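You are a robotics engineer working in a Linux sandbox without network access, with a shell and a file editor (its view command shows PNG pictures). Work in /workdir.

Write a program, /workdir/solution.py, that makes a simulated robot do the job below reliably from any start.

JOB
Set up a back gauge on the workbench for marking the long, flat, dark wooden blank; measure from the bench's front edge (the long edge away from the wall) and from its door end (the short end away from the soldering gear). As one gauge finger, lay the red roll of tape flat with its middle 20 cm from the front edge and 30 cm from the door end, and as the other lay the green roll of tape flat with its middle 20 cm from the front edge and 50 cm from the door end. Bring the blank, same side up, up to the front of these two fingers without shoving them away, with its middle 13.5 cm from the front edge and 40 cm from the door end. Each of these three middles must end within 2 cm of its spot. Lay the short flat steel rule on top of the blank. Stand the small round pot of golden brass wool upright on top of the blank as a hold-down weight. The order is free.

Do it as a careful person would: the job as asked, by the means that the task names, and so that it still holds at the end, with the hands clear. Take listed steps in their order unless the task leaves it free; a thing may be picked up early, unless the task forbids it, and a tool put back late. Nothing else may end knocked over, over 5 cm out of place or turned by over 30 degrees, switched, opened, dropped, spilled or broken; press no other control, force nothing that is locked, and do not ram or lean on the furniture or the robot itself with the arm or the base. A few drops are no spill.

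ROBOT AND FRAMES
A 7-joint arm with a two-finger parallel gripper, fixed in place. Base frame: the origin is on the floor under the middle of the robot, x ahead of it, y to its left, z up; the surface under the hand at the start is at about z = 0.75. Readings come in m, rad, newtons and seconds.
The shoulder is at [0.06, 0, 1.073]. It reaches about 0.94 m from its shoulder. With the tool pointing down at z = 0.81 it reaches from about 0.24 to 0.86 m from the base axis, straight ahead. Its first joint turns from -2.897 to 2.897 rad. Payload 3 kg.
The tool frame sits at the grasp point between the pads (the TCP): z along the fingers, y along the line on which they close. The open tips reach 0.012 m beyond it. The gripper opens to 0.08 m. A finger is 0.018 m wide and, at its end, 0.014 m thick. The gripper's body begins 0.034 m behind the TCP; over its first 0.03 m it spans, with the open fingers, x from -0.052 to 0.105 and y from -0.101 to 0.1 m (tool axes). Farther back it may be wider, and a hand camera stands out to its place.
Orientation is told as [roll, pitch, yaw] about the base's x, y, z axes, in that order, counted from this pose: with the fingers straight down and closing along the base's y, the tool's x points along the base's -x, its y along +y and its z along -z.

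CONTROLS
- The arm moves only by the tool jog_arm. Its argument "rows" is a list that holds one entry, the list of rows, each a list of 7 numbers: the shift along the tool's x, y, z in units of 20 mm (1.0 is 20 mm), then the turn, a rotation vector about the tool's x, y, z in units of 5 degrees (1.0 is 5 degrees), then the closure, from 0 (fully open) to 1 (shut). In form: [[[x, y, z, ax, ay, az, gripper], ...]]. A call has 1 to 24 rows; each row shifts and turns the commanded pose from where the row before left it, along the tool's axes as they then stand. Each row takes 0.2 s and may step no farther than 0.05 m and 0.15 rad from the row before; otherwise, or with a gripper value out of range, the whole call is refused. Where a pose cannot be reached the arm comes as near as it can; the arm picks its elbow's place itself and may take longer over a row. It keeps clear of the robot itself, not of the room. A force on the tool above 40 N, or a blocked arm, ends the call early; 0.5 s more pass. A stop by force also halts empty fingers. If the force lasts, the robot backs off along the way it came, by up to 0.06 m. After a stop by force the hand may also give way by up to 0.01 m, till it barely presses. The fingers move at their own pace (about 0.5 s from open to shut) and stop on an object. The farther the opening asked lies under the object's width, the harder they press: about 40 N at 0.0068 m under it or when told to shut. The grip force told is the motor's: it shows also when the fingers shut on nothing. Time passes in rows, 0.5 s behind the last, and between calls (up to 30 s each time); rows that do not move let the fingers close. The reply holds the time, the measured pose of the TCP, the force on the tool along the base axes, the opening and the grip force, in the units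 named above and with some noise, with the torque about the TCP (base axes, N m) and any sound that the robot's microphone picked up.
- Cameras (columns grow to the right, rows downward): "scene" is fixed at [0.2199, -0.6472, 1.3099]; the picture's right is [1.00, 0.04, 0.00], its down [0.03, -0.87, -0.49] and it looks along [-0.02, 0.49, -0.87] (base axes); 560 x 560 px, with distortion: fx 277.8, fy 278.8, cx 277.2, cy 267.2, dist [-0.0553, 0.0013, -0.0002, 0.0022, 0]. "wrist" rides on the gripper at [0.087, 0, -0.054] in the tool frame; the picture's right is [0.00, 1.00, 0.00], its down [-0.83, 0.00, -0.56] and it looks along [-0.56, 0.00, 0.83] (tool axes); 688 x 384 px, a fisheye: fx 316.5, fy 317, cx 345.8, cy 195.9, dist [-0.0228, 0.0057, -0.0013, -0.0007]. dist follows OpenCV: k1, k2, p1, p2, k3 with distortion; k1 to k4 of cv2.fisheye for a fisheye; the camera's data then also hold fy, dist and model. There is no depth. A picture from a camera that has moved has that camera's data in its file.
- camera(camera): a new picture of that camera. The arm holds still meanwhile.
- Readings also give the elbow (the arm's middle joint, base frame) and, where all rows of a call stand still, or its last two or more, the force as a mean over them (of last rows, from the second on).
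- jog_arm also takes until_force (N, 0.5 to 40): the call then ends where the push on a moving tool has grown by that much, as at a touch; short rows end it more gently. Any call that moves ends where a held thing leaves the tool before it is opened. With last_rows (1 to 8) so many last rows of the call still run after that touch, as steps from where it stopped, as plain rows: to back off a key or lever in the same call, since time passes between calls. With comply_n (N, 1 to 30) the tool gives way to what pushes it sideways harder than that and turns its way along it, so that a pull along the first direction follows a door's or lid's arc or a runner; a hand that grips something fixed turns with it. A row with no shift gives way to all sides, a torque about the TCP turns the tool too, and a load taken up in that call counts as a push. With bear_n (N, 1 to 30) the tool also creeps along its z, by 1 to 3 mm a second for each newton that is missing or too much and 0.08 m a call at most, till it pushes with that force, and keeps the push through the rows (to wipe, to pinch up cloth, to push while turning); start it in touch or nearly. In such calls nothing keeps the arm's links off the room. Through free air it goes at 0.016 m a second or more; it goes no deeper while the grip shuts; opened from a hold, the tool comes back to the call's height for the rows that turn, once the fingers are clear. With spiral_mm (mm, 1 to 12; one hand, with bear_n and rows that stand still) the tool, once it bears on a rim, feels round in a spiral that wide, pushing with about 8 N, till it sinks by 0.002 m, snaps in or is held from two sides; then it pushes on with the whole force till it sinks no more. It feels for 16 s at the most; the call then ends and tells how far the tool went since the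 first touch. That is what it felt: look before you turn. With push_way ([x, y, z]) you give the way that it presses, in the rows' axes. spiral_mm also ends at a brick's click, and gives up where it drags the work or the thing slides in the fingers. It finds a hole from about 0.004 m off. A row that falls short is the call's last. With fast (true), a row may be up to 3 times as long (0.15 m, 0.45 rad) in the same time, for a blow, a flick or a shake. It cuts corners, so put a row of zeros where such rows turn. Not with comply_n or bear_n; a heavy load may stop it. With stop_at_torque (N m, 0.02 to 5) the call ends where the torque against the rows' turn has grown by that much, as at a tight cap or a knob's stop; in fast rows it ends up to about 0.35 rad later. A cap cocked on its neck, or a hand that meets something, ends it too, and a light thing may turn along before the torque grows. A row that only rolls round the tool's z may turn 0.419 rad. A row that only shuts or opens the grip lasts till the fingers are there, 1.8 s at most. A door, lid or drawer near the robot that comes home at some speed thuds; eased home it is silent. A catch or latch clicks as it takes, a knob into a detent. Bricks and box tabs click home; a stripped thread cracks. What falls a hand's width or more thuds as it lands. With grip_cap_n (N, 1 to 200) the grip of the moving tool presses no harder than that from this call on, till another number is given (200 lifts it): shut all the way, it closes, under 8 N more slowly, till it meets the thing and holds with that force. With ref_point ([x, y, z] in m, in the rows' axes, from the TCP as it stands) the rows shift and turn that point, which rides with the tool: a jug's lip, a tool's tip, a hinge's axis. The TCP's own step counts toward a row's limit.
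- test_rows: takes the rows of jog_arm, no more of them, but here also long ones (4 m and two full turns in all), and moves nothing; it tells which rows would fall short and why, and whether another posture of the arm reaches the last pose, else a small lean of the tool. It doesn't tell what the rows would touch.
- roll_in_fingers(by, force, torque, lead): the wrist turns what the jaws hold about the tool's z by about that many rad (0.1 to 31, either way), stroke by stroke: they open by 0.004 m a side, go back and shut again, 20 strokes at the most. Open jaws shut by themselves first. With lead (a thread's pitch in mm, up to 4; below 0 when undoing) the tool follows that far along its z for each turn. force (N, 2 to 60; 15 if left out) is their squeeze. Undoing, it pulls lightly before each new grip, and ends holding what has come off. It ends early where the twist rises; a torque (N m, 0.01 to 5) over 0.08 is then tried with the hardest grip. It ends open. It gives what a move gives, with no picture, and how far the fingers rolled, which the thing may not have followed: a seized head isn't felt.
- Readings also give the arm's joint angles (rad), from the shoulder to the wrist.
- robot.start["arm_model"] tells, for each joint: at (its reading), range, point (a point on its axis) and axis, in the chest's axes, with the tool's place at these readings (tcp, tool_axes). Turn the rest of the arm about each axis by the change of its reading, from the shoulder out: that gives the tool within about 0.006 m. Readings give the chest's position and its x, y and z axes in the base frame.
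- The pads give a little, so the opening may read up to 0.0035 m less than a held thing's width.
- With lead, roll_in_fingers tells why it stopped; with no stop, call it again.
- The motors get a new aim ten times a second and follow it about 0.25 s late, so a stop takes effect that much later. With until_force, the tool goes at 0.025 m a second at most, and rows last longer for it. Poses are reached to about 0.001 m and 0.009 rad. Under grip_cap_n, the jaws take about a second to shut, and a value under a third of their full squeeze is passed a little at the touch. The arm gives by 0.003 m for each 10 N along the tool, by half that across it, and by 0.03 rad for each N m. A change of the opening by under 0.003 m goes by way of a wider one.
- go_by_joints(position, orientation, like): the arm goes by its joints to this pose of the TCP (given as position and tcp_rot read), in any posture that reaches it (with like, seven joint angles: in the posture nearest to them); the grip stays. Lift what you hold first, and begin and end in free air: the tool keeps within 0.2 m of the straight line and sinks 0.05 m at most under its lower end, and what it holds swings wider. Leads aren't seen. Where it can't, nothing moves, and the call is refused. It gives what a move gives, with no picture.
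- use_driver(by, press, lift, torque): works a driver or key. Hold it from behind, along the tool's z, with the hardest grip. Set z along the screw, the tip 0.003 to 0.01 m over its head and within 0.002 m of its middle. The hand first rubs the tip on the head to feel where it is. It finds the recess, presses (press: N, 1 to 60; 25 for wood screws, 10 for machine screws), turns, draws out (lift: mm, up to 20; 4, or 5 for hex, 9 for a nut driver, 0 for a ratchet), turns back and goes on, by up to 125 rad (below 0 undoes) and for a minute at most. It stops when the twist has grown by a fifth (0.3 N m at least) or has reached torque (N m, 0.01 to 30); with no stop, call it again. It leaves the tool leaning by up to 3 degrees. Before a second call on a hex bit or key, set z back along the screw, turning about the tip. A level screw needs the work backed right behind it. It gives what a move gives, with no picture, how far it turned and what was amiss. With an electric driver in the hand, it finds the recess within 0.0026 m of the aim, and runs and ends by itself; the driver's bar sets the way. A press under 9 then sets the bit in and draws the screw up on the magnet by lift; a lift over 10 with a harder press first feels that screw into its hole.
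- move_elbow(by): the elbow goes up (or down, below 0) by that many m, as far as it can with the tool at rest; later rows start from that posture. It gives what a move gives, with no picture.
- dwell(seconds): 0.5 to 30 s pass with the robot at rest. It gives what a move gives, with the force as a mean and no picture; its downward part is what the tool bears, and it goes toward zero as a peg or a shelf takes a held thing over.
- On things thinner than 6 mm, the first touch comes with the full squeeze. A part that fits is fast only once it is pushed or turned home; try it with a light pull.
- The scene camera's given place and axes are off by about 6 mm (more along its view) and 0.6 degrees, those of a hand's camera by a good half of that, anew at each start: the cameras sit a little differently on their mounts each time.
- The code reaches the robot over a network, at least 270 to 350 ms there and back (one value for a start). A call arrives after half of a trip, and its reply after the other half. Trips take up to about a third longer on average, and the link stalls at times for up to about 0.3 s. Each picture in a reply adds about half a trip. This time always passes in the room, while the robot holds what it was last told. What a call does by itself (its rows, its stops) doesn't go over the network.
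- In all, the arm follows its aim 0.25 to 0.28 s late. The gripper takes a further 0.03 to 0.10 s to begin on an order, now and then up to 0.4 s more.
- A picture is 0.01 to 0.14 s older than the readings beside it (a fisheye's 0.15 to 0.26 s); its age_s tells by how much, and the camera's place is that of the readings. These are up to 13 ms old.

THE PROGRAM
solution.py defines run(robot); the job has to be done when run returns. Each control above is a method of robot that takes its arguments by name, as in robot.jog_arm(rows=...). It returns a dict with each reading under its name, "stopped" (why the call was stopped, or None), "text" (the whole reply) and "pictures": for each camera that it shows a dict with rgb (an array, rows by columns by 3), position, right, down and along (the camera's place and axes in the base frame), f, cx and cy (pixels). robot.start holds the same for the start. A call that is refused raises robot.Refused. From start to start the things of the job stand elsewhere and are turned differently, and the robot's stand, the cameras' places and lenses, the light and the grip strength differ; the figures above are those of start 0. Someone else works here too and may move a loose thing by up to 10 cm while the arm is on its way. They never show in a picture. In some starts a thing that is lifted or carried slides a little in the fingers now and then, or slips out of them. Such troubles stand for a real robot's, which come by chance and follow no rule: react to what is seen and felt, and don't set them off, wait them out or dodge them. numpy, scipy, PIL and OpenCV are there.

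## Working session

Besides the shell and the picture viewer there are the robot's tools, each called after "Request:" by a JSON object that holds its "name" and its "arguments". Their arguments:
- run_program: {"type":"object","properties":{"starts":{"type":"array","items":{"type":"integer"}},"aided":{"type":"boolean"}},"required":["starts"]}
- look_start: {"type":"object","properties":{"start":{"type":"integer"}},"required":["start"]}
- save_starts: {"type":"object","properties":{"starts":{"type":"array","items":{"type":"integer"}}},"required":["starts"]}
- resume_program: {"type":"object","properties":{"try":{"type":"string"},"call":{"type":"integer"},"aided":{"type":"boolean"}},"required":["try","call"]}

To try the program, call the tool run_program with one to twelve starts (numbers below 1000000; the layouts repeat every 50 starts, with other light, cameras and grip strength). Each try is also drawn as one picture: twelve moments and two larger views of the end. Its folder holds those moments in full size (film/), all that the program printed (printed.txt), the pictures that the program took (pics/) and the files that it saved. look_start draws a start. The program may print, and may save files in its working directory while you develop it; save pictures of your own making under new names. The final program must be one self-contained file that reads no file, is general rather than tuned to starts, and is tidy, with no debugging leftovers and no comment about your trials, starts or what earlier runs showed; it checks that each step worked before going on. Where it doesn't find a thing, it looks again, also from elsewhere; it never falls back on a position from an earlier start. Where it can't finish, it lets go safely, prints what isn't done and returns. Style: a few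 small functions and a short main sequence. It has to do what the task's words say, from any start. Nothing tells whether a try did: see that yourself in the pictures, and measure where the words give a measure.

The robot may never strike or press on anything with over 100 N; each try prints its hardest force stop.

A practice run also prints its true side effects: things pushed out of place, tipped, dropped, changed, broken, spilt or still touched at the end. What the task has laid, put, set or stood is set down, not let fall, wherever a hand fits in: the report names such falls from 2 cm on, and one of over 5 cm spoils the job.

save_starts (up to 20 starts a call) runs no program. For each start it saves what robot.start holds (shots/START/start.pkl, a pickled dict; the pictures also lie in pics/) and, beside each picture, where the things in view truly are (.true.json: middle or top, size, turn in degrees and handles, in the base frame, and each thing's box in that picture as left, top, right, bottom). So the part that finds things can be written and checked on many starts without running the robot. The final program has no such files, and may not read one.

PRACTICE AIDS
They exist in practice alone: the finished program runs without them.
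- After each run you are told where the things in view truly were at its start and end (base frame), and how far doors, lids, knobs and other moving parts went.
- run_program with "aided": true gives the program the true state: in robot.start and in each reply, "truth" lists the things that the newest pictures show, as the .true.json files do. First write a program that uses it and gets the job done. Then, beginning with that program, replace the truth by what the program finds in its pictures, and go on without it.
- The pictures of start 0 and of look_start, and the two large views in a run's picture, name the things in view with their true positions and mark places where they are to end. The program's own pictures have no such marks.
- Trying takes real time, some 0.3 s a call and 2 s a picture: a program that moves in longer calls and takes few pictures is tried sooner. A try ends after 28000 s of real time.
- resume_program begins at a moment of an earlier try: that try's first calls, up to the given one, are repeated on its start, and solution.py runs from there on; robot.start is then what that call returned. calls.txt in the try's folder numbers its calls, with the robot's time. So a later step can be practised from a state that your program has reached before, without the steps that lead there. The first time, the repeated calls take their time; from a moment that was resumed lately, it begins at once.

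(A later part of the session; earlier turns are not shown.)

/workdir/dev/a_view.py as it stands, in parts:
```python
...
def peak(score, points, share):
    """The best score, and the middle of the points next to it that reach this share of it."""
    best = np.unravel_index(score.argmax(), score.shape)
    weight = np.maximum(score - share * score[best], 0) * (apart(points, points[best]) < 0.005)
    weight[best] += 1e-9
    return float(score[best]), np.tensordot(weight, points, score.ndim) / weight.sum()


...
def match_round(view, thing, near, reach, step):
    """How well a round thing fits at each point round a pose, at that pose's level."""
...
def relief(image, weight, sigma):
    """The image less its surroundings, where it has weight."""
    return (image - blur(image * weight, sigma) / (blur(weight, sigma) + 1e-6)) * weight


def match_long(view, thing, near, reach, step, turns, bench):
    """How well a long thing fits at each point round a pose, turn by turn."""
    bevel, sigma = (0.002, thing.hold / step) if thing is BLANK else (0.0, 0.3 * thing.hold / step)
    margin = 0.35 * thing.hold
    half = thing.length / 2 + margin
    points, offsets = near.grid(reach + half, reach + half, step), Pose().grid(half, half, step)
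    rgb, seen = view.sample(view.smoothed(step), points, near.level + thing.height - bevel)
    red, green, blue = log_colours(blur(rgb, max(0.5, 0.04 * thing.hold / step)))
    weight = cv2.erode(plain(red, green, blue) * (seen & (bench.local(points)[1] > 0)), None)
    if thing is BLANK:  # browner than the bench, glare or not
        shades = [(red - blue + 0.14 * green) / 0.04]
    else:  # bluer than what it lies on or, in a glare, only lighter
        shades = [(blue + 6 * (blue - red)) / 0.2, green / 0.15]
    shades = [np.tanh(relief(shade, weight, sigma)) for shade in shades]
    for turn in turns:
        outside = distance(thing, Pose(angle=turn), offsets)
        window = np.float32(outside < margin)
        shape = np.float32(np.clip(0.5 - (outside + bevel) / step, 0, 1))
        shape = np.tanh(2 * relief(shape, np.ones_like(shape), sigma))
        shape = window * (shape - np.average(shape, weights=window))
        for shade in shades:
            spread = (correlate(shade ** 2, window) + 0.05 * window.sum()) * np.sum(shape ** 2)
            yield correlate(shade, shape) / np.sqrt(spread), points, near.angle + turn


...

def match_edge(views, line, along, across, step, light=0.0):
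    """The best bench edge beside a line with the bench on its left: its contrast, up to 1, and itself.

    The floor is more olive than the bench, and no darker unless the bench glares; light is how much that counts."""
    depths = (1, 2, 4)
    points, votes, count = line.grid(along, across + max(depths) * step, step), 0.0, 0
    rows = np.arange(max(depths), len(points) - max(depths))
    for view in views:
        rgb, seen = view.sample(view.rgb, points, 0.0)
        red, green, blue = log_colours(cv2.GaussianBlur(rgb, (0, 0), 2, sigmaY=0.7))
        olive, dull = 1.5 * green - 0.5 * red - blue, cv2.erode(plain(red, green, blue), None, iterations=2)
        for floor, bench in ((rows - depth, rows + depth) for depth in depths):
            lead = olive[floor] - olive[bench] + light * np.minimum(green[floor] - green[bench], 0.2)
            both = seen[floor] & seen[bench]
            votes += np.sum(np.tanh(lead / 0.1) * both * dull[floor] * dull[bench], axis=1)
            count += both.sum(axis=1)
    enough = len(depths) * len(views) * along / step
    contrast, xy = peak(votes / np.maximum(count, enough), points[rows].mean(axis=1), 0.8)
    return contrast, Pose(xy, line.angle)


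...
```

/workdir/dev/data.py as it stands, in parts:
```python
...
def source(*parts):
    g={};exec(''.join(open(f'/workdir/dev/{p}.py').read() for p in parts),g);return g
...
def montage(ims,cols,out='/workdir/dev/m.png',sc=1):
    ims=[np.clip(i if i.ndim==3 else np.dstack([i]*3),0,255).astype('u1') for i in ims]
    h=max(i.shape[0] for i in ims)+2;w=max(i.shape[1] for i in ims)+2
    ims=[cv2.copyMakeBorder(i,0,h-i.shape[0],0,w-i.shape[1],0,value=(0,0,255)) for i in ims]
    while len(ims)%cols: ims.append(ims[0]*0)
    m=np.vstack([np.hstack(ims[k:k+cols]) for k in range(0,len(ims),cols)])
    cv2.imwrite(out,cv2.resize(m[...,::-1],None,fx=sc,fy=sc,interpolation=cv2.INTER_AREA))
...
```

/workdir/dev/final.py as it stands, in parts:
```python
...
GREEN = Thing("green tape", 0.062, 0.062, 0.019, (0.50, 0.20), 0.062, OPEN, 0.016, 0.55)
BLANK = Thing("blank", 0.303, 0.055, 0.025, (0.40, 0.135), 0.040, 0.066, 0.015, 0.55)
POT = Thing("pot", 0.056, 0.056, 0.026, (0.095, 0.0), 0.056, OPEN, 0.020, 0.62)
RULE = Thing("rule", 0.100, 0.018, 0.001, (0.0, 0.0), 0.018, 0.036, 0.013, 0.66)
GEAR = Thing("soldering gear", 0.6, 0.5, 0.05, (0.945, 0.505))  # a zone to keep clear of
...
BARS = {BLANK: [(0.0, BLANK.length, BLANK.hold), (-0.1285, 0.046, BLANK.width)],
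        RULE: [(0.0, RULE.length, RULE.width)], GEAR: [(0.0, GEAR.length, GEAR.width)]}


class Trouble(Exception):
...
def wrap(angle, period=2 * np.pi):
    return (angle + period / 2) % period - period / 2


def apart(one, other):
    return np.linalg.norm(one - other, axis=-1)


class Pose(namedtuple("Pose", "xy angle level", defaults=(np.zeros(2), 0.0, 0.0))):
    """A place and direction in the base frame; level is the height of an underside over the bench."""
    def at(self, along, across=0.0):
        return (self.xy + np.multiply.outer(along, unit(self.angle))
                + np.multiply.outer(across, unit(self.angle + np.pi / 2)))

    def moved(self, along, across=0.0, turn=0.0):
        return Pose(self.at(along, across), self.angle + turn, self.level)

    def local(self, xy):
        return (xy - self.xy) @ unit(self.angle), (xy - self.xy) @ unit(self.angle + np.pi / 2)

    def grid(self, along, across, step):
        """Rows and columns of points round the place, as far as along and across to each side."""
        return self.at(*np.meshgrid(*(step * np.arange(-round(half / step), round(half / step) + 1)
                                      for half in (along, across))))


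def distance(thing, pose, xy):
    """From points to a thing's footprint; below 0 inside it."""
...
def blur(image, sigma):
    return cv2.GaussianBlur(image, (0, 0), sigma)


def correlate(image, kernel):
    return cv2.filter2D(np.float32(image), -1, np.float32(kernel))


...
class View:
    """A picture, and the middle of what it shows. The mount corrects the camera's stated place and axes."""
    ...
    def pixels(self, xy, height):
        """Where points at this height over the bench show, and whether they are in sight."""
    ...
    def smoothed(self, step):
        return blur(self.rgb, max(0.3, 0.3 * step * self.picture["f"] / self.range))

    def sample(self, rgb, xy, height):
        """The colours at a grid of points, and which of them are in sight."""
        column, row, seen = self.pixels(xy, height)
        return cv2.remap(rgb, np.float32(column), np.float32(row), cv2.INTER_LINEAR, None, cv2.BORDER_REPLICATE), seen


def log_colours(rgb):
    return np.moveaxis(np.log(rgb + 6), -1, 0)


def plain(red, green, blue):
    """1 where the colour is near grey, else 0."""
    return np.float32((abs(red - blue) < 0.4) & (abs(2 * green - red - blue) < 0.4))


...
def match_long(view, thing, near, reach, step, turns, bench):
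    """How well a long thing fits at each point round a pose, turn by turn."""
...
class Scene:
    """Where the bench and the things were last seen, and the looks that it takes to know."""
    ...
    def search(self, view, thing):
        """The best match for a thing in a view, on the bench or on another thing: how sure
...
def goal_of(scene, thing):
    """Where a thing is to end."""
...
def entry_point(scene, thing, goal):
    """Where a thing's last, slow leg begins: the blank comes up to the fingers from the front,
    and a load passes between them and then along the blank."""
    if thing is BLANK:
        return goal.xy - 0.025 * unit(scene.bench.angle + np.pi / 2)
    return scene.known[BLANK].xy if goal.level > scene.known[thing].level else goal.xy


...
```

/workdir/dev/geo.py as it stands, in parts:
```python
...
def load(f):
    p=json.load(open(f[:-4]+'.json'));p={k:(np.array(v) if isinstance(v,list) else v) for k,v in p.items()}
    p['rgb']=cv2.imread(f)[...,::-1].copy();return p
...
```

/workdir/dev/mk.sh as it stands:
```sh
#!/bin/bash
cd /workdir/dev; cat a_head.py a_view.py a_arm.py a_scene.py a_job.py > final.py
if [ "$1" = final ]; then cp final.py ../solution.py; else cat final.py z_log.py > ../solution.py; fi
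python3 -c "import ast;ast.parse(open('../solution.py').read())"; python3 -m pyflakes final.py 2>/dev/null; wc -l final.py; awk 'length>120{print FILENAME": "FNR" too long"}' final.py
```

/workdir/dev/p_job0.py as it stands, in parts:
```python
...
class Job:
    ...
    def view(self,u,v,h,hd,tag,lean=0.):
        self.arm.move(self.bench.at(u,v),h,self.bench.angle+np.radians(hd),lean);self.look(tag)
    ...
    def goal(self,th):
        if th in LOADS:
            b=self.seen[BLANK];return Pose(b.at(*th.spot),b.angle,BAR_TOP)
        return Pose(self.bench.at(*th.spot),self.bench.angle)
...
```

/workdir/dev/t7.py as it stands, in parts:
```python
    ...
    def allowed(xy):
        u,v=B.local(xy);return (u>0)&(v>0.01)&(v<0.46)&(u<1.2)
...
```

```bash
cd /workdir/runs; cp -r 042_* ../keep/; for r in *; do n=$(ls $r/pics 2>/dev/null | wc -l); [ $n -gt 0 ] && echo -n "$r:$n "; done; echo; ls ../shots | tr '\n' ' '; ls ../shots/0 ../shots/0/pics; python3 -c "
import json;T=json.load(open('/workdir/keep/041_start112/truth.json'));print(len(T));print([t for t in T[30] if 'timber' in t['name']])"
```

```text
002_start1:2 040_start111:216 041_start112:212 041_start114:222 041_start115:194 042_start118:92 042_start119:98 042_start120:98 042_start121:258 042_start122:114 042_start123:100 
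0 1 10 100 101 102 103 104 105 106 107 108 109 11 110 111 112 113 114 115 116 117 118 119 12 120 121 122 123 124 125 126 127 128 129 13 130 131 132 133 134 135 136 137 138 139 14 15 150 156 16 166 17 170 173 18 183 185 19 2 20 200 206 21 216 22 220 223 23 233 235 24 25 250 256 26 266 27 270 273 28 283 285 29 3 300 306 316 320 323 333 335 350 356 373 383 4 400 433 450 483 5 500 533 550 583 6 600 650 7 8 83 85 9 ../shots/0:
pics
start.pkl

../shots/0/pics:
000_scene.json
000_scene.png
000_scene.true.json
000_wrist.json
000_wrist.png
000_wrist.true.json
104
[{'name': 'dark timber offcut', 'centre': [0.198, 0.552, 0.765], 'size': [0.303, 0.055, 0.03], 'yaw': -43.0, 'tilt': 0, 'foot_top_z': [0.75, 0.78]}]
```

```bash
cd /workdir/dev; cat > bl.py <<'EOF'
"""dataset of views aimed at the blank: (run, index, file, bench, mount, true pose)"""
from data import *
import re,os
def blankset(Pose):
    out=[]
    for r in sorted(glob.glob('/workdir/keep/*')):
        S=pickle.load(open(r+'/state.pkl','rb'));B=Pose(*S['bench']);T=json.load(open(r+'/truth.json'));F=sorted(glob.glob(r+'/pics/*wrist.png'))
        L=open(r+'/log.txt').read()
        for m in re.finditer(r'see (\d+) blank (\S+) (?:\((\S+) (\S+)\) (\S+)|None)',L):
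            i=int(m[1]);t=[t for t in T[i-1] if 'timber' in t['name']]
            if T[i-1]:
                if not t: out.append((r,i,F[i],B,S['mount'],None));continue
                p=Pose(np.array(t[0]['centre'][:2]),np.radians(t[0]['yaw']))
            elif r.endswith('121') and 42<=i<=76: p=B.moved(0.401,0.139,0.035)
            elif r.endswith('121') and 76<i<111: continue
            elif m[3] and float(m[2])>0.55: p=B.moved(float(m[3]),float(m[4]),np.radians(float(m[5])))
            else: continue
            out.append((r,i,F[i],B,S['mount'],p))
    return out
EOF
cat > t27.py <<'EOF'
from bl import *
g=source('a_head','a_view');globals().update(g)
D=blankset(Pose);print(len(D));ims=[]
import random;random.seed(1)
sel=[d for d in D if d[0].endswith('121') and d[1] in (42,49,121)]+random.sample([d for d in D if d[5]],13)
for r,i,f,B,m,p in sel:
    v=View(load(f),m);pts=p.grid(0.23,0.06,0.001);rgb,seen=v.sample(v.rgb,pts,0.023)
    im=np.clip((rgb/255)**0.6*300,0,255)*(0.5+0.5*seen[...,None]);d=distance(BLANK,p,pts);im=im.copy();im[(abs(d)<0.0005)&(np.indices(d.shape).sum(0)%8<1)]=(255,255,0)
    cv2.putText(im,'%s %d r%.2f'%(r[-3:],i,v.range),(2,12),0,0.4,(0,255,255));ims.append(im)
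montage(ims,2,sc=1.4)
EOF
python3 t27.py
```

```text
145
```

View /workdir/dev/m.png

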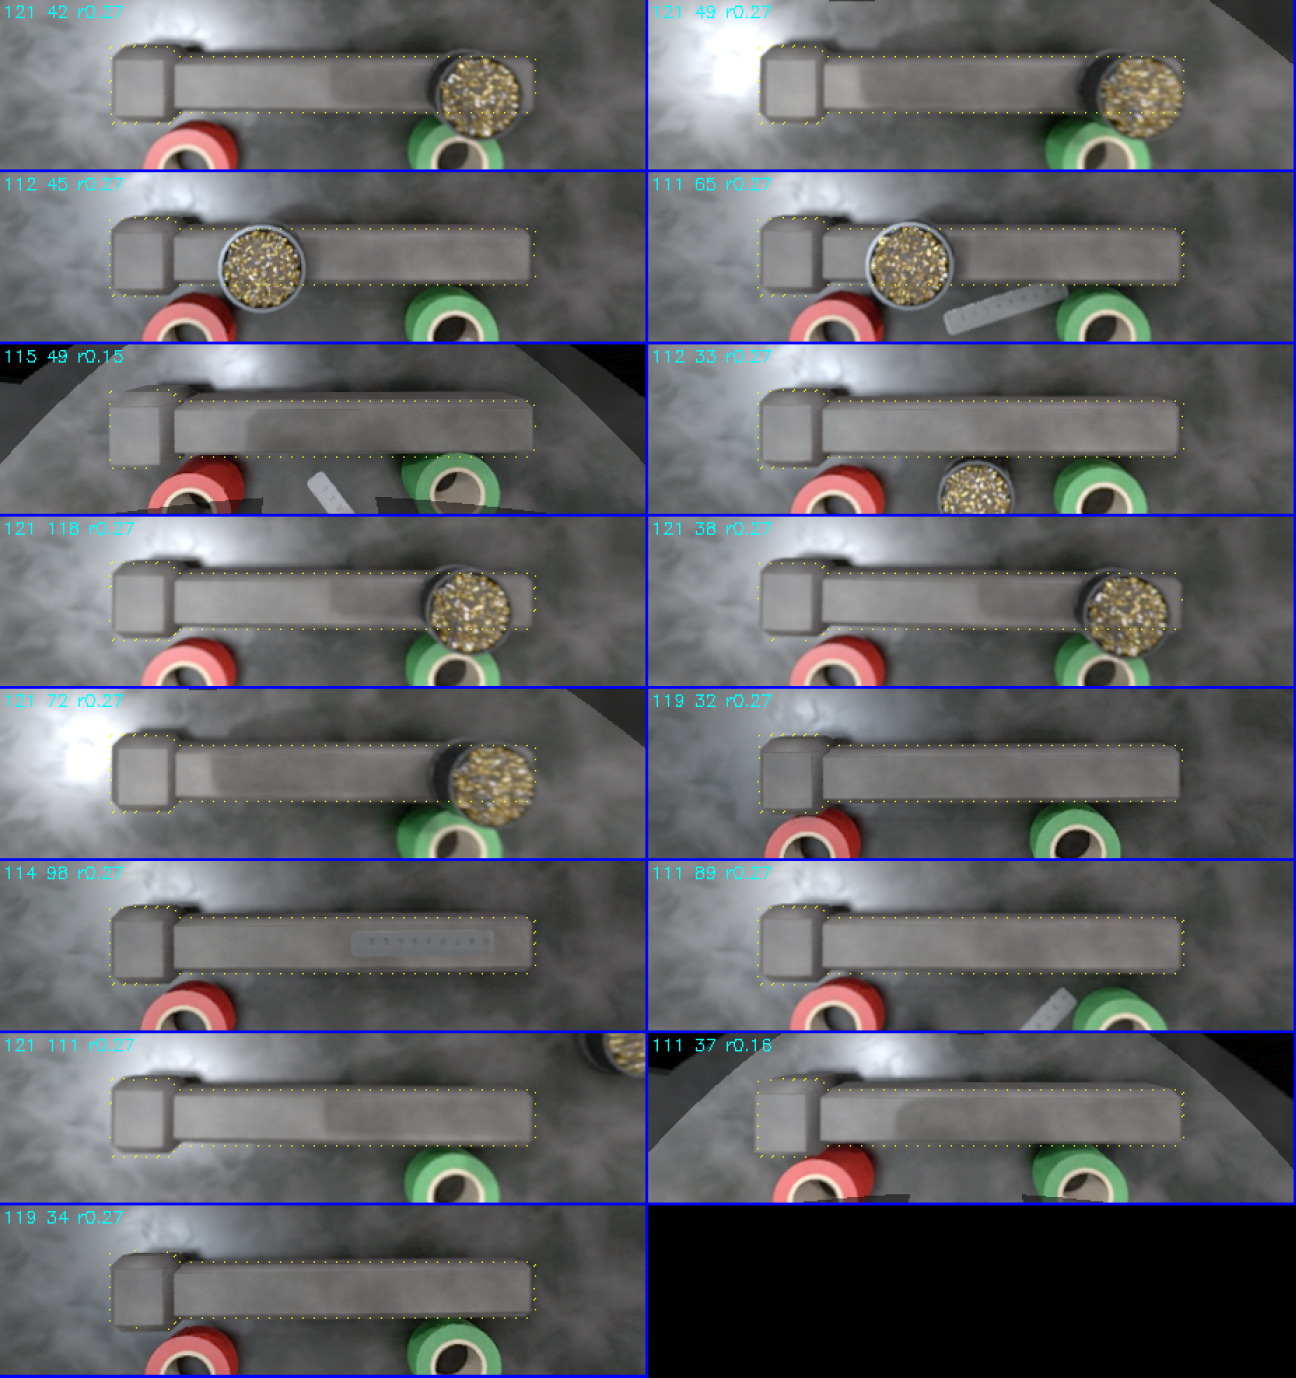

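```bash
cd /workdir/dev; cat > t28.py <<'EOF'
from bl import *
from multiprocessing import Pool
g=source('a_head','a_view');globals().update(g)
D=[d for d in blankset(Pose) if d[5]]
def edges(image,soft):
    slope=cv2.Sobel(image,-1,1,0)+1j*cv2.Sobel(image,-1,0,1)
    f=slope**2/(abs(slope)**2+soft**2);return f.real,f.imag
def one(d):
    r,i,f,B,m,p=d;view=View(load(f),m);thing=BLANK;step=0.004;reach=0.13;near=p.moved(0.001,0.0015,0.02)
    turns=np.radians(np.arange(-88,90,4))
    reg=list(match_long(view,thing,near,reach,step,turns,B));pts=reg[0][1];R=np.array([s[0] for s in reg])
    half=thing.length/2+0.35*thing.hold;offsets=Pose().grid(half,half,step)
    rgb,seen=view.sample(view.smoothed(step),pts,0.023);red,green,blue=log_colours(blur(rgb,0.5))
    w=cv2.erode(np.float32(seen&(B.local(pts)[1]>0)),None);w2=cv2.erode(plain(red,green,blue),None)*w
    out=[]
    true=(apart(pts,p.xy)<0.008)[None]&(abs(turns+0.02)<0.06)[:,None,None];false=(apart(pts,p.xy)>0.025)&(apart(pts,p.xy)<reach)
    def sc(S): return S[true].max(),(S*false).max()
    out.append(sc(R))
    for soft,ww in ((0.15,w),(0.3,w),(0.6,w),(0.3,w2)):
        E=edges(green,soft);S=[]
        for t in turns:
            sh=np.float32(np.clip(0.5-(distance(thing,Pose(angle=t),offsets)+0.001)/step,0,1));K=edges(sh,2.0)
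            S.append(sum(correlate(e*ww,k) for e,k in zip(E,K))/np.hypot(*K).sum())
        S=np.array(S);out+= [sc(S),sc((S+R)/2)]
    return r[-3:],i,view.range,np.array(out)
with Pool(2) as P: O=P.map(one,D)
A=np.array([o[3] for o in O]);M=A[...,0]-A[...,1]
names=['region']+[f'{k}{n}' for k in ('.15','.3','.6','.3plain') for n in (' edge',' sum')]
for k,n in enumerate(names):
    w=np.argsort(M[:,k])[:4];print(n.ljust(14),'true p0/5/50',np.percentile(A[:,k,0],[0,5,50]),'margin p0/5/50',np.percentile(M[:,k],[0,5,50]),[O[j][:2] for j in w])
EOF
time python3 t28.py
```

```text
Traceback (most recent call last):
  File "/workdir/dev/t28.py", line 26, in <module>
    with Pool(2) as P: O=P.map(one,D)
                         ~~~~~^^^^^^^
_pickle.PicklingError: Can't pickle <class 'Pose'>: attribute lookup Pose on builtins failed

real	0m0.557s
user	0m0.629s
sys	0m0.067s
```

```bash
cd /workdir/dev; sed -i 's/^def one(d):/def one(k):\n    d=D[k]/; s/P.map(one,D)/P.map(one,range(len(D)))/' t28.py; time python3 t28.py
```

```text
region         true p0/5/50 [0.    0.542 0.723] margin p0/5/50 [-0.18  -0.05   0.094] [('114', 19), ('121', 43), ('121', 49), ('121', 52)]
.15 edge       true p0/5/50 [0.    0.444 0.666] margin p0/5/50 [-0.156 -0.014  0.072] [('115', 74), ('115', 73), ('120', 20), ('114', 19)]
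.15 sum        true p0/5/50 [0.    0.492 0.715] margin p0/5/50 [-0.126  0.001  0.107] [('114', 19), ('115', 19), ('115', 73), ('120', 20)]
.3 edge        true p0/5/50 [0.    0.43  0.643] margin p0/5/50 [-0.149 -0.01   0.073] [('115', 74), ('115', 73), ('120', 20), ('114', 19)]
.3 sum         true p0/5/50 [0.    0.483 0.701] margin p0/5/50 [-0.117  0.005  0.108] [('114', 19), ('115', 19), ('115', 73), ('121', 43)]
.6 edge        true p0/5/50 [0.    0.391 0.586] margin p0/5/50 [-0.111 -0.001  0.066] [('115', 74), ('115', 73), ('114', 19), ('120', 20)]
.6 sum         true p0/5/50 [0.    0.462 0.663] margin p0/5/50 [-0.104  0.01   0.108] [('114', 19), ('115', 19), ('115', 73), ('121', 43)]
.3plain edge   true p0/5/50 [0.    0.424 0.625] margin p0/5/50 [-0.146 -0.01   0.087] [('115', 74), ('115', 73), ('120', 20), ('114', 19)]
.3plain sum    true p0/5/50 [0.    0.467 0.685] margin p0/5/50 [-0.117 -0.005  0.109] [('114', 19), ('115', 19), ('115', 73), ('121', 43)]
real	1m2.532s
user	1m56.509s
sys	0m1.909s
```

```bash
cd /workdir/dev; cat > t28.py <<'EOF'
from bl import *
from multiprocessing import Pool
g=source('a_head','a_view');globals().update(g)
D=[d for d in blankset(Pose) if d[5]]
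D=[d for d in D if apart(View(load(d[2]),d[4]).middle,d[5].xy)<0.1]
def edges(image,soft):
    slope=cv2.Sobel(image,-1,1,0)+1j*cv2.Sobel(image,-1,0,1)
    f=slope**2/(abs(slope)**2+soft**2);return f.real,f.imag
def one(k):
    r,i,f,B,m,p=D[k];view=View(load(f),m);thing=BLANK;step=0.004;reach=0.13;near=p.moved(0.001,0.0015,0.02)
    turns=np.radians(np.arange(-8,9,4))
    reg=list(match_long(view,thing,near,reach,step,turns,B));pts=reg[0][1];R=np.array([s[0] for s in reg])
    half=thing.length/2+0.35*thing.hold;offsets=Pose().grid(half,half,step)
    rgb,seen=view.sample(view.smoothed(step),pts,0.023);red,green,blue=log_colours(blur(rgb,0.5))
    w=cv2.erode(np.float32(seen&(B.local(pts)[1]>0)),None);w2=cv2.erode(plain(red,green,blue),None)*w
    out=[]
    true=(apart(pts,p.xy)<0.008)[None]&(abs(turns+0.02)<0.06)[:,None,None];false=(apart(pts,p.xy)>0.025)&(apart(pts,p.xy)<reach)
    def sc(S): return S[true].max(),(S*false).max()
    out.append(sc(R))
    for soft,ww,neck,cross in V:
        E=edges(green,soft);S=[];ww=(w,w2)[ww]
        for t in turns:
            al,ac=Pose(angle=t).local(offsets)
            sh=np.float32(np.clip(0.5-(distance(thing,Pose(angle=t),offsets)+0.001)/step,0,1))
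            if neck: sh=sh*np.float32(np.clip(abs(al+0.1075)/step,0,1))
            K=np.array(edges(sh,2.0))
            if cross: K=K*(1+cross*((K[0]*np.cos(2*t)+K[1]*np.sin(2*t))>0))
            S.append(sum(correlate(e*ww,k) for e,k in zip(E,K))/np.hypot(*K).sum())
        S=np.array(S);out+= [sc(S),sc((S+R)/2)]
    return r[-3:],i,view.range,np.array(out)
V=[(0.3,0,0,0),(0.3,1,0,0),(0.3,0,1,0),(0.3,1,1,0),(0.3,0,1,2),(0.3,1,1,2),(0.15,1,1,2),(0.6,1,1,2)]
with Pool(2) as P: O=P.map(one,range(len(D)))
A=np.array([o[3] for o in O]);M=A[...,0]-A[...,1];print(len(A))
names=['region']+[f'{k}{n}' for k in V for n in (' edge',' sum')]
for k,n in enumerate(names):
    w=np.argsort(M[:,k])[:4];print(n.ljust(22),'true',np.percentile(A[:,k,0],[0,5,50]),'margin',np.percentile(M[:,k],[0,5,50]),*['%s/%d'%O[j][:2] for j in w])
EOF
time python3 t28.py
```

```text
126
region                 true [0.517 0.562 0.737] margin [-0.015  0.017  0.104] 121/42 121/33 121/74 121/125
(0.3, 0, 0, 0) edge    true [0.459 0.529 0.688] margin [0.037 0.045 0.077] 119/41 115/86 121/76 119/34
(0.3, 0, 0, 0) sum     true [0.482 0.542 0.722] margin [0.    0.061 0.111] 121/74 121/76 121/42 121/125
(0.3, 1, 0, 0) edge    true [0.425 0.497 0.653] margin [0.03  0.046 0.091] 115/86 119/41 121/76 121/30
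(0.3, 1, 0, 0) sum     true [0.458 0.531 0.703] margin [0.001 0.056 0.115] 121/74 121/76 121/33 121/125
(0.3, 0, 1, 0) edge    true [0.481 0.545 0.69 ] margin [0.065 0.093 0.13 ] 121/74 115/86 121/76 121/30
(0.3, 0, 1, 0) sum     true [0.496 0.549 0.727] margin [0.02  0.068 0.134] 121/74 121/76 121/125 121/42
(0.3, 1, 1, 0) edge    true [0.451 0.516 0.668] margin [0.063 0.095 0.141] 121/74 121/76 115/86 121/30
(0.3, 1, 1, 0) sum     true [0.472 0.538 0.704] margin [0.021 0.061 0.135] 121/74 121/76 121/33 121/42
(0.3, 0, 1, 2) edge    true [0.457 0.513 0.622] margin [0.066 0.099 0.168] 115/86 115/93 121/74 115/89
(0.3, 0, 1, 2) sum     true [0.5   0.54  0.693] margin [0.05  0.096 0.161] 121/74 121/76 121/42 121/125
(0.3, 1, 1, 2) edge    true [0.428 0.5   0.606] margin [0.078 0.104 0.174] 121/74 115/93 119/41 121/76
(0.3, 1, 1, 2) sum     true [0.483 0.528 0.679] margin [0.055 0.088 0.158] 121/74 121/33 121/76 121/42
(0.15, 1, 1, 2) edge   true [0.445 0.518 0.632] margin [0.074 0.09  0.163] 119/41 115/93 121/74 114/33
(0.15, 1, 1, 2) sum    true [0.491 0.538 0.691] margin [0.056 0.087 0.153] 121/74 121/76 121/33 121/30
(0.6, 1, 1, 2) edge    true [0.382 0.457 0.542] margin [0.069 0.105 0.17 ] 121/74 121/76 121/30 115/93
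(0.6, 1, 1, 2) sum     true [0.461 0.504 0.651] margin [0.05  0.085 0.159] 121/74 121/33 121/76 121/125
real	0m12.778s
user	0m22.821s
sys	0m0.461s
```

```bash
cd /workdir/dev; cp a_view.py a_view.v2; python3 - <<'EOF'
s=open('a_view.py').read()
old=s[s.index('def match_long('):s.index('def match_edge(')]
new='''def edges(image, soft):
    """An image's edges as vectors, up to 1 long, with their angle doubled so that either side may be the lighter."""
    slope = cv2.Sobel(image, -1, 1, 0) + 1j * cv2.Sobel(image, -1, 0, 1)
    return np.array([np.real(slope ** 2), np.imag(slope ** 2)]) / (abs(slope) ** 2 + soft ** 2)


def match_long(view, thing, near, reach, step, turns, bench):
    """How well a long thing's shade and outline fit at each point round a pose, turn by turn."""
    bevel, sigma = (0.002, thing.hold / step) if thing is BLANK else (0.0, 0.3 * thing.hold / step)
    margin = 0.35 * thing.hold
    half = thing.length / 2 + margin
    points, offsets = near.grid(reach + half, reach + half, step), Pose().grid(half, half, step)
    rgb, seen = view.sample(view.smoothed(step), points, near.level + thing.height - bevel)
    red, green, blue = log_colours(blur(rgb, max(0.5, 0.04 * thing.hold / step)))
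    weight = cv2.erode(plain(red, green, blue) * (seen & (bench.local(points)[1] > 0)), None)
    if thing is BLANK:  # browner than the bench, glare or not
        shades = [(red - blue + 0.14 * green) / 0.04]
    else:  # bluer than what it lies on or, in a glare, only lighter
        shades = [(blue + 6 * (blue - red)) / 0.2, green / 0.15]
    shades, lines = [np.tanh(relief(shade, weight, sigma)) for shade in shades], edges(green, SOFT[thing] * step) * weight
    for turn in turns:
        outside = distance(thing, Pose(angle=turn), offsets)
        window = np.float32(outside < margin)
        shape = np.float32(np.clip(0.5 - (outside + bevel) / step, 0, 1))
        groove = np.clip(abs(Pose(angle=turn).local(offsets)[0] - NECK) / 0.004, 0, 1)
        outline = edges(blur(shape * groove, max(0.3, 0.03 * thing.hold / step)), 400 * step)
        sharp = sum(map(correlate, lines, outline)) / np.hypot(*outline).sum()
        shape = np.tanh(2 * relief(shape, np.ones_like(shape), sigma))
        shape = window * (shape - np.average(shape, weights=window))
        for shade in shades:
            spread = (correlate(shade ** 2, window) + 0.05 * window.sum()) * np.sum(shape ** 2)
            yield (1-W[thing]) * correlate(shade, shape) / np.sqrt(spread) + W[thing] * sharp, points, near.angle + turn


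def match(view, thing, near, reach, bench, allowed):
    """The best fit of a thing within reach of a pose, first coarse and then fine: its score and its pose."""
    def best(near, reach, step, turns):
        fits = (match_long(view, thing, near, reach, step, np.radians(turns), bench) if thing in BARS
                else match_round(view, thing, near, reach, step))
        first = next(fits)
        free = (apart(first[1], near.xy) < reach) & allowed(first[1])
        score, points, angle = max(chain([first], fits), key=lambda fit: np.max(fit[0] * free))
        score, xy = peak(score * free, points, 0.97)
        return score, Pose(xy, angle, near.level)

    step, span = (0.004, 180) if thing is BLANK else (0.002, 88)
    score, pose = best(near, reach, step, np.arange(-span, span + 1, 4))
    if score > 0.35:
        pose = best(pose, 0.01, step / 3, np.arange(-3, 3.1, 0.5))[1]
    return score, pose


'''
open('b_view.py','w').write(s.replace(old,new)+'\nNECK=-0.1075\nSOFT={BLANK:75,RULE:75}\nW={BLANK:0.6,RULE:0.0}\n')
EOF
cat > t29.py <<'EOF'
from bl import *
from multiprocessing import Pool
g=source('a_head','b_view');globals().update(g)
D=[d for d in blankset(Pose) if d[5] and ('/040' in d[0] or '/041' in d[0] or d[0].endswith('121'))]
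D=[d for d in D if apart(View(load(d[2]),d[4]).middle,d[5].xy)<0.1]
def one(k):
    r,i,f,B,m,p=D[k];view=View(load(f),m);out=[]
    for w in WS:
        W[BLANK]=w
        s,q=match(view,BLANK,p.moved(0.011,-0.0065,np.pi+0.03),0.13,B,lambda xy:True)
        out.append([s,*np.array(p.local(q.xy))*1000,np.degrees(wrap(q.angle-p.angle))])
    return r[-3:],i,view.range,np.array(out)
WS=(0,0.6,1.0)
with Pool(2) as P: O=P.map(one,range(len(D)))
A=np.array([o[3] for o in O]);print(len(A));rg=np.array([o[2] for o in O]);aided=np.array([o[0]!='121' for o in O])
for k,w in enumerate(WS):
    a=A[:,k];bad=(abs(a[:,1])>6)|(abs(a[:,2])>5)|(abs(a[:,3])>3)
    print(w,'score',np.percentile(a[:,0],[0,5,50]),'bad',[(O[j][:2],a[j].round(1).tolist()) for j in np.where(bad)[0]][:8],bad.sum())
    for n,sel in (('low',rg<0.2),('high',rg>0.2)):
        b=a[~bad&sel&aided];print('   ',n,len(b),'mean',b[:,1:].mean(0),'sd',b[:,1:].std(0))
EOF
time python3 t29.py
```

```text
88
0 score [0.518 0.584 0.744] bad [(('111', 32), [0.7, -2.6, -5.0, 0.2]), (('111', 35), [0.7, 0.1, -1.7, 179.2]), (('111', 36), [0.7, -0.3, -1.6, 179.2]), (('111', 38), [0.7, 0.8, -1.1, 179.7]), (('111', 40), [0.7, 0.6, -1.0, 179.2]), (('111', 52), [0.6, 0.7, -1.3, 179.2]), (('111', 56), [0.7, 0.7, -1.3, 179.7]), (('111', 62), [0.7, 0.3, -1.5, 179.2])] 38
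    low 8 mean [-1.595 -1.8   -0.219] sd [0.599 0.561 0.3  ]
    high 37 mean [-0.083 -1.255 -0.173] sd [0.444 0.371 0.421]
0.6 score [0.492 0.526 0.704] bad [] 0
    low 9 mean [-2.756 -1.845 -0.059] sd [0.947 0.985 0.342]
    high 67 mean [-0.416 -1.573  0.01 ] sd [0.4   0.446 0.288]
1.0 score [0.449 0.493 0.675] bad [] 0
    low 9 mean [-2.865 -1.834 -0.059] sd [1.    0.947 0.342]
    high 67 mean [-0.516 -1.805  0.189] sd [0.429 0.538 0.395]
real	2m4.317s
user	4m0.528s
sys	0m2.218s
```

```bash
cd /workdir/dev; cat > t30.py <<'EOF'
from bl import *
from multiprocessing import Pool
g=source('a_head','b_view','a_arm','a_scene');globals().update(g)
J=[]
for r in sorted(glob.glob('/workdir/keep/*')):
    S=pickle.load(open(r+'/state.pkl','rb'));B=Pose(*S['bench']);F=sorted(glob.glob(r+'/pics/*wrist.png'));L=open(r+'/log.txt').read()
    m=[m for m in re.finditer(r'see (\d+) blank (\S+) \((\S+) (\S+)\) (\S+)',L) if float(m[2])>0.75][0]
    p=B.moved(float(m[3]),float(m[4]),np.radians(float(m[5])));n=int(m[1])
    J+=[(r,i,F[i],B,S['mount'],p) for i in [1,2,3,*range(n-3,n)]]
def one(k):
    r,i,f,B,m,p=J[k];view=View(load(f),m);out=[]
    sc=Scene.__new__(Scene);sc.bench=B;sc.known={}
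    for w in (0,0.6):
        W[BLANK]=w;s,q=sc.search(view,BLANK);a,c=p.local(q.xy)
        out.append('%.2f %s'%(s*BLANK.sure,'OK  ' if abs(a)<0.02 and abs(c)<0.015 else 'slid' if abs(a)<0.15 and abs(c)<0.015 else 'NO  '))
    return r[-3:],i,'seen %.1f'%view.pixels(p.at(np.linspace(-.15,.15,10)),0.02)[2].mean(),'d %.2f'%apart(view.middle,p.xy),*out
with Pool(2) as P:
    for o in P.map(one,range(len(J))): print(*o)
EOF
time python3 t30.py | sort -k4,4 -k6,6
```

```text
115 1 seen 0.0 d 0.26 0.35 NO   0.23 NO  
111 17 seen 0.0 d 0.28 0.44 NO   0.36 NO  
121 1 seen 0.0 d 0.29 0.32 NO   0.22 NO  
122 17 seen 0.0 d 0.37 0.40 NO   0.35 NO  
114 19 seen 0.0 d 0.40 0.40 NO   0.29 NO  
120 19 seen 0.0 d 0.40 0.38 NO   0.25 NO  
118 2 seen 0.0 d 0.45 0.38 NO   0.29 NO  
115 19 seen 0.0 d 0.47 0.40 NO   0.29 NO  
118 19 seen 0.0 d 0.47 0.40 NO   0.24 NO  
114 3 seen 0.0 d 0.49 0.36 NO   0.21 NO  
111 18 seen 0.0 d 0.50 0.56 NO   0.34 NO  
120 3 seen 0.0 d 0.50 0.39 NO   0.22 NO  
121 29 seen 0.0 d 0.54 0.38 NO   0.24 NO  
122 18 seen 0.0 d 0.54 0.51 NO   0.27 NO  
118 3 seen 0.0 d 0.57 0.38 NO   0.21 NO  
121 28 seen 0.0 d 0.62 0.40 NO   0.33 NO  
119 18 seen 0.0 d 0.74 0.51 NO   0.30 NO  
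121 27 seen 0.0 d 0.74 0.42 NO   0.23 NO  
112 18 seen 0.0 d 0.77 0.46 NO   0.29 NO  
114 18 seen 0.0 d 0.83 0.53 NO   0.30 NO  
120 18 seen 0.0 d 0.85 0.53 NO   0.31 NO  
118 18 seen 0.0 d 0.90 0.55 NO   0.33 NO  
115 18 seen 0.0 d 0.92 0.52 NO   0.29 NO  
123 19 seen 0.1 d 0.38 0.44 NO   0.21 NO  
119 19 seen 0.2 d 0.31 0.40 NO   0.25 NO  
112 19 seen 0.2 d 0.35 0.39 NO   0.28 NO  
119 3 seen 0.2 d 0.41 0.35 NO   0.21 NO  
112 3 seen 0.2 d 0.43 0.34 NO   0.20 NO  
114 2 seen 0.2 d 0.44 0.37 NO   0.22 NO  
115 20 seen 0.4 d 0.22 0.56 OK   0.42 OK  
121 3 seen 0.4 d 0.60 0.35 NO   0.21 NO  
123 3 seen 0.5 d 0.31 0.54 OK   0.41 OK  
121 2 seen 0.5 d 0.43 0.41 NO   0.29 NO  
120 20 seen 0.6 d 0.16 0.63 OK   0.54 OK  
118 20 seen 0.6 d 0.25 0.58 OK   0.48 OK  
123 20 seen 0.6 d 0.33 0.55 slid 0.47 slid
115 2 seen 0.6 d 0.36 0.51 slid 0.39 slid
114 20 seen 0.7 d 0.18 0.64 OK   0.56 OK  
122 3 seen 0.8 d 0.12 0.58 OK   0.60 OK  
112 20 seen 0.8 d 0.16 0.74 OK   0.68 OK  
123 21 seen 0.8 d 0.18 0.69 OK   0.63 OK  
111 3 seen 0.8 d 0.23 0.75 OK   0.69 OK  
122 19 seen 0.9 d 0.19 0.50 OK   0.51 OK  
111 16 seen 0.9 d 0.28 0.71 slid 0.66 OK  
120 2 seen 0.9 d 0.35 0.60 slid 0.50 slid
115 3 seen 0.9 d 0.53 0.37 NO   0.20 NO  
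123 1 seen 1.0 d 0.05 0.75 OK   0.75 OK  
122 2 seen 1.0 d 0.06 0.53 OK   0.57 OK  
111 2 seen 1.0 d 0.08 0.84 OK   0.78 OK  
119 1 seen 1.0 d 0.09 0.78 OK   0.76 OK  
112 1 seen 1.0 d 0.11 0.77 OK   0.77 OK  
119 20 seen 1.0 d 0.11 0.71 OK   0.68 OK  
123 2 seen 1.0 d 0.14 0.81 OK   0.78 OK  
111 1 seen 1.0 d 0.16 0.89 OK   0.81 OK  
120 1 seen 1.0 d 0.18 0.74 OK   0.74 OK  
122 1 seen 1.0 d 0.23 0.69 NO   0.49 NO  
119 2 seen 1.0 d 0.25 0.86 OK   0.82 OK  
112 2 seen 1.0 d 0.26 0.87 OK   0.79 OK  
114 1 seen 1.0 d 0.27 0.87 OK   0.80 OK  
118 1 seen 1.0 d 0.29 0.74 OK   0.70 OK  
real	1m7.203s
user	2m5.735s
sys	0m0.658s
```

```bash
cd /workdir/dev; cat > t31.py <<'EOF'
from bl import *
from multiprocessing import Pool
g=source('a_head','b_view','a_arm','a_scene');globals().update(g)
J=[]
for r in sorted(glob.glob('/workdir/keep/*')):
    S=pickle.load(open(r+'/state.pkl','rb'));B=Pose(*S['bench']);F=sorted(glob.glob(r+'/pics/*wrist.png'));L=open(r+'/log.txt').read();T=json.load(open(r+'/truth.json'))
    for m in re.finditer(r'see (\d+) rule (\S+) (?:\((\S+) (\S+)\) (\S+) (\S+)|None)',L):
        i=int(m[1]);t=[t for t in T[i-1] if t['name']=='steel rule']
        if t: p=Pose(np.array(t[0]['centre'][:2]),np.radians(t[0]['yaw']),max(t[0]['centre'][2]-0.751,0));tilt=t[0]['tilt']
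        elif not T[i-1] and m[3] and max(map(float,m[2].split('/')))>0.66: p=B.moved(float(m[3]),float(m[4]),np.radians(float(m[5])))._replace(level=float(m[6]));tilt=-1
        else: continue
        if apart(View(load(F[i]),S['mount']).middle,p.xy)<0.15: J.append((r,i,F[i],B,S['mount'],p,tilt))
WS=[(0,75),(0.4,75),(0.4,30),(0.7,30)]
def one(k):
    r,i,f,B,m,p,tilt=J[k];view=View(load(f),m);out=[]
    def free(xy):
        a,c=B.local(xy);return (apart(xy,p.xy)>0.07)&(c>0.01)&(c<0.46)&(distance(GEAR,B.moved(*GEAR.spot),xy)>-0.02)
    for w,so in WS:
        W[RULE]=w;SOFT[RULE]=so;s,q=match(view,RULE,p.moved(0.003,0.002,0.03),0.03,B,lambda xy:True);a,c=p.local(q.xy)
        s0=match(view,RULE,p._replace(level=0.0),0.16,B,free)[0]
        out.append([s,s0,a*1000,c*1000,np.degrees(wrap(q.angle-p.angle,np.pi))])
    return r[-3:],i,p.level,tilt,np.array(out)
with Pool(2) as P: O=P.map(one,range(len(J)))
pickle.dump(O,open('R.pkl','wb'))
A=np.array([o[4] for o in O]);tilt=np.array([o[3] for o in O]);lev=np.array([o[2] for o in O]);print(len(A))
for k,w in enumerate(WS):
    a=A[:,k];print(w,'false p50/95/100',np.percentile(a[:,1],[50,95,100]))
    for n,sel in (('bench',(tilt<2)&(lev<0.003)),('on top',(tilt<2)&(lev>0.003)),('tilted',tilt>=2)):
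        e=a[sel&(tilt>=0)];print('    ',n,sel.sum(),'score p0/5/50',np.percentile(a[sel,0],[0,5,50]),'err p50',np.percentile(abs(e[:,2:]),50,axis=0),'max',abs(e[:,2:]).max(0))
EOF
time python3 t31.py
```

```text
116
(0, 75) false p50/95/100 [0.488 0.576 0.597]
     bench 68 score p0/5/50 [0.611 0.66  0.795] err p50 [0.469 0.398 0.281] max [ 9.513 10.477  0.781]
     on top 30 score p0/5/50 [0.588 0.68  0.773] err p50 [0.374 0.582 0.281] max [1.098 1.425 0.781]
     tilted 18 score p0/5/50 [0.308 0.314 0.63 ] err p50 [8.171 1.246 6.   ] max [33.203 18.197 19.281]
(0.4, 75) false p50/95/100 [0.449 0.519 0.554]
     bench 68 score p0/5/50 [0.595 0.681 0.824] err p50 [0.54  0.401 0.281] max [ 9.433 10.479  0.781]
     on top 30 score p0/5/50 [0.604 0.683 0.801] err p50 [0.408 0.563 0.281] max [0.919 1.263 0.781]
     tilted 18 score p0/5/50 [0.286 0.316 0.591] err p50 [6.061 1.088 6.281] max [13.507 21.723 17.781]
(0.4, 30) false p50/95/100 [0.465 0.523 0.56 ]
     bench 68 score p0/5/50 [0.608 0.687 0.827] err p50 [0.531 0.456 0.281] max [ 9.447 10.362  0.781]
     on top 30 score p0/5/50 [0.608 0.695 0.806] err p50 [0.406 0.566 0.281] max [0.908 1.31  0.781]
     tilted 18 score p0/5/50 [0.299 0.321 0.6  ] err p50 [6.366 1.033 6.281] max [13.887 21.997 17.781]
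(0.7, 30) false p50/95/100 [0.473 0.544 0.582]
     bench 68 score p0/5/50 [0.615 0.707 0.863] err p50 [0.501 0.467 0.281] max [ 9.39  10.161  1.281]
     on top 30 score p0/5/50 [0.641 0.699 0.855] err p50 [0.398 0.572 0.281] max [0.841 1.268 0.781]
     tilted 18 score p0/5/50 [0.376 0.378 0.573] err p50 [3.838 0.609 6.5  ] max [11.425 11.25  16.781]
real	4m30.669s
user	8m39.829s
sys	0m0.649s
```

```bash
cd /workdir/dev; python3 - <<'EOF'
s=open('b_view.py').read()
s=s[:s.index('\nNECK=')]
s=s.replace('''    shades, lines = [np.tanh(relief(shade, weight, sigma)) for shade in shades], edges(green, SOFT[thing] * step) * weight
''','''    shades, lines = [np.tanh(relief(shade, weight, sigma)) for shade in shades], edges(green, 60 * step) * weight
''')
s=s.replace('''yield (1-W[thing]) * correlate(shade, shape) / np.sqrt(spread) + W[thing] * sharp, points, near.angle + turn''','''yield (correlate(shade, shape) / np.sqrt(spread) + sharp) / 2, points, near.angle + turn''')
s=s.replace('''    """An image's edges as vectors, up to 1 long, with their angle doubled so that either side may be the lighter."""''','''    """An image's edges as vectors up to 1 long, their angle doubled so that either side may be the lighter."""''')
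open('a_view.py','w').write(s)
h=open('a_head.py').read()
h=h.replace('0.040, 0.066, 0.015, 0.55)','0.040, 0.066, 0.015, 0.50)').replace('(0.095, 0.0), 0.056','(0.09, 0.0), 0.056').replace('0.001, (0.0, 0.0), 0.018, 0.036, 0.013, 0.66)','0.001, (-0.015, 0.0), 0.018, 0.036, 0.013, 0.64)')
h=h.replace('''GEAR: [(0.0, GEAR.length, GEAR.width)]}
''','''GEAR: [(0.0, GEAR.length, GEAR.width)]}
NECK = -0.1075  # where the head's step shows as a line across the blank
''')
open('a_head.py','w').write(h)
j=open('a_job.py').read()
old='return scene.known[BLANK].xy if goal.level > scene.known[thing].level else goal.xy'
assert old in j
j=j.replace(old,'return goal_of(scene, RULE).xy if goal.level > scene.known[thing].level else goal.xy')
open('a_job.py','w').write(j)
EOF
tail -5 a_view.py | cat -A | tail -3; ./mk.sh; grep -n "NECK\|^POT\|^RULE\|^BLANK" final.py; cat t26.py | head -40
```

```text
    return fit.x[:6], np.median(abs(fit.fun[6:]))$
$
$
878 final.py
35:BLANK = Thing("blank", 0.303, 0.055, 0.025, (0.40, 0.135), 0.040, 0.066, 0.015, 0.50)
36:POT = Thing("pot", 0.056, 0.056, 0.026, (0.09, 0.0), 0.056, OPEN, 0.020, 0.62)
37:RULE = Thing("rule", 0.100, 0.018, 0.001, (-0.015, 0.0), 0.018, 0.036, 0.013, 0.64)
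44:NECK = -0.1075  # where the head's step shows as a line across the blank
225:        groove = np.clip(abs(Pose(angle=turn).local(offsets)[0] - NECK) / 0.004, 0, 1)
from data import *
import time
g=source('a_head','a_view','a_arm','a_scene','a_job');globals().update(g)
B=Pose(np.array([-0.255,0.736]),np.radians(-45))
def mk(**k):
    sc=Scene.__new__(Scene);sc.bench=B;sc.failed_grips=[];sc.misses=[]
    sc.known={RED:B.moved(.3,.2),GREEN:B.moved(.5,.2),BLANK:B.moved(.4,.139,.035),POT:B.moved(.495,.142)._replace(level=.025)}
    for n,v in k.items():
        sc.known[g[n]]=B.moved(v[0],v[1],np.radians(v[2]))._replace(level=v[3] if len(v)>3 else 0.)
    return sc
uv=lambda xy:'(%.3f %.3f)'%B.local(xy)
print('routes')
for th,st in (('POT',(.63,.32,0)),('POT',(.55,.38,0)),('POT',(.6,.27,0)),('RULE',(.57,.35,0)),('RULE',(.57,.3,90)),('RULE',(.51,.3,0)),('POT',(.42,.14,0,.025))):
    sc=mk(**{th:st});T=g[th];goal=goal_of(sc,T);s=sc.known[T];e=Pose(entry_point(sc,T,goal),s.angle if T is POT else goal.angle)
    t=time.time();v=via_point(sc,T,s,e);print(th,st,'via',uv(v),'entry',uv(e.xy),'goal',uv(goal.xy),'%.2fs'%(time.time()-t))
print('fallen rule')
for st in ((.41,.27,0),(.40,.22,0),(.40,.195,0),(.40,.18,0),(.41,.170,2),(.43,.18,-10),(.5,.24,0),(.44,.212,47),(.57,.2,0),(.6,.4,0),(.40,.155,0,.025)):
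    sc=mk(RULE=st);done={RED,GREEN,BLANK,POT};th,goal=next_move(sc,done,RULE)
    o=''
    if th is POT:
        o='pot to '+uv(goal.xy);sc.known[POT]=goal;done.discard(POT);th,goal=next_move(sc,done,RULE)
    pick,place=plan_grips(sc,th,goal);d=drag_grip(sc,th,pick)
    print(st,o,th.name,('drag to '+uv(parking(sc,RULE).xy)) if d else 'pick hd %.0f'%np.degrees(wrap(pick.angle-B.angle)))
print('parking at start')
sc=mk(RED=(.48,.33,0),GREEN=(.38,.33,0),BLANK=(.45,.13,0),POT=(.6,.3,0))
for T in (RED,GREEN,BLANK,POT): print(T.name,uv(parking(sc,T).xy))
print(next_move(sc,set(),RED)[0].name)
```

```bash
cd /workdir/dev; sed -i 's/POT:B.moved(.495,.142)/POT:B.moved(.49,.142)/' t26.py; python3 t26.py
```

```text
routes
POT (0.63, 0.32, 0) via (0.410 0.260) entry (0.385 0.138) goal (0.490 0.142) 0.01s
POT (0.55, 0.38, 0) via (0.390 0.200) entry (0.385 0.138) goal (0.490 0.142) 0.01s
POT (0.6, 0.27, 0) via (0.390 0.280) entry (0.385 0.138) goal (0.490 0.142) 0.01s
RULE (0.57, 0.35, 0) via (0.410 0.240) entry (0.385 0.138) goal (0.385 0.138) 0.06s
RULE (0.57, 0.3, 90) via (0.410 0.260) entry (0.385 0.138) goal (0.385 0.138) 0.06s
RULE (0.51, 0.3, 0) via (0.410 0.240) entry (0.385 0.138) goal (0.385 0.138) 0.06s
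POT (0.42, 0.14, 0, 0.025) via (0.470 0.140) entry (0.490 0.142) goal (0.490 0.142) 0.01s
fallen rule
(0.41, 0.27, 0)  rule pick hd -180
(0.4, 0.22, 0)  rule pick hd -180
(0.4, 0.195, 0)  rule pick hd -180
(0.4, 0.18, 0) pot to (0.510 0.060) rule drag to (0.390 0.280)
(0.41, 0.17, 2) pot to (0.510 0.060) rule drag to (0.390 0.280)
(0.43, 0.18, -10) pot to (0.490 0.060) rule drag to (0.370 0.280)
(0.5, 0.24, 0)  rule drag to (0.510 0.300)
(0.44, 0.212, 47)  rule drag to (0.430 0.260)
(0.57, 0.2, 0) pot to (0.490 0.060) green tape pick hd 105
(0.6, 0.4, 0)  rule pick hd 0
(0.4, 0.155, 0, 0.025)  rule pick hd -180
parking at start
red tape (0.490 0.340)
green tape (0.370 0.300)
blank (0.450 0.080)
pot (0.170 0.160)
red tape
```

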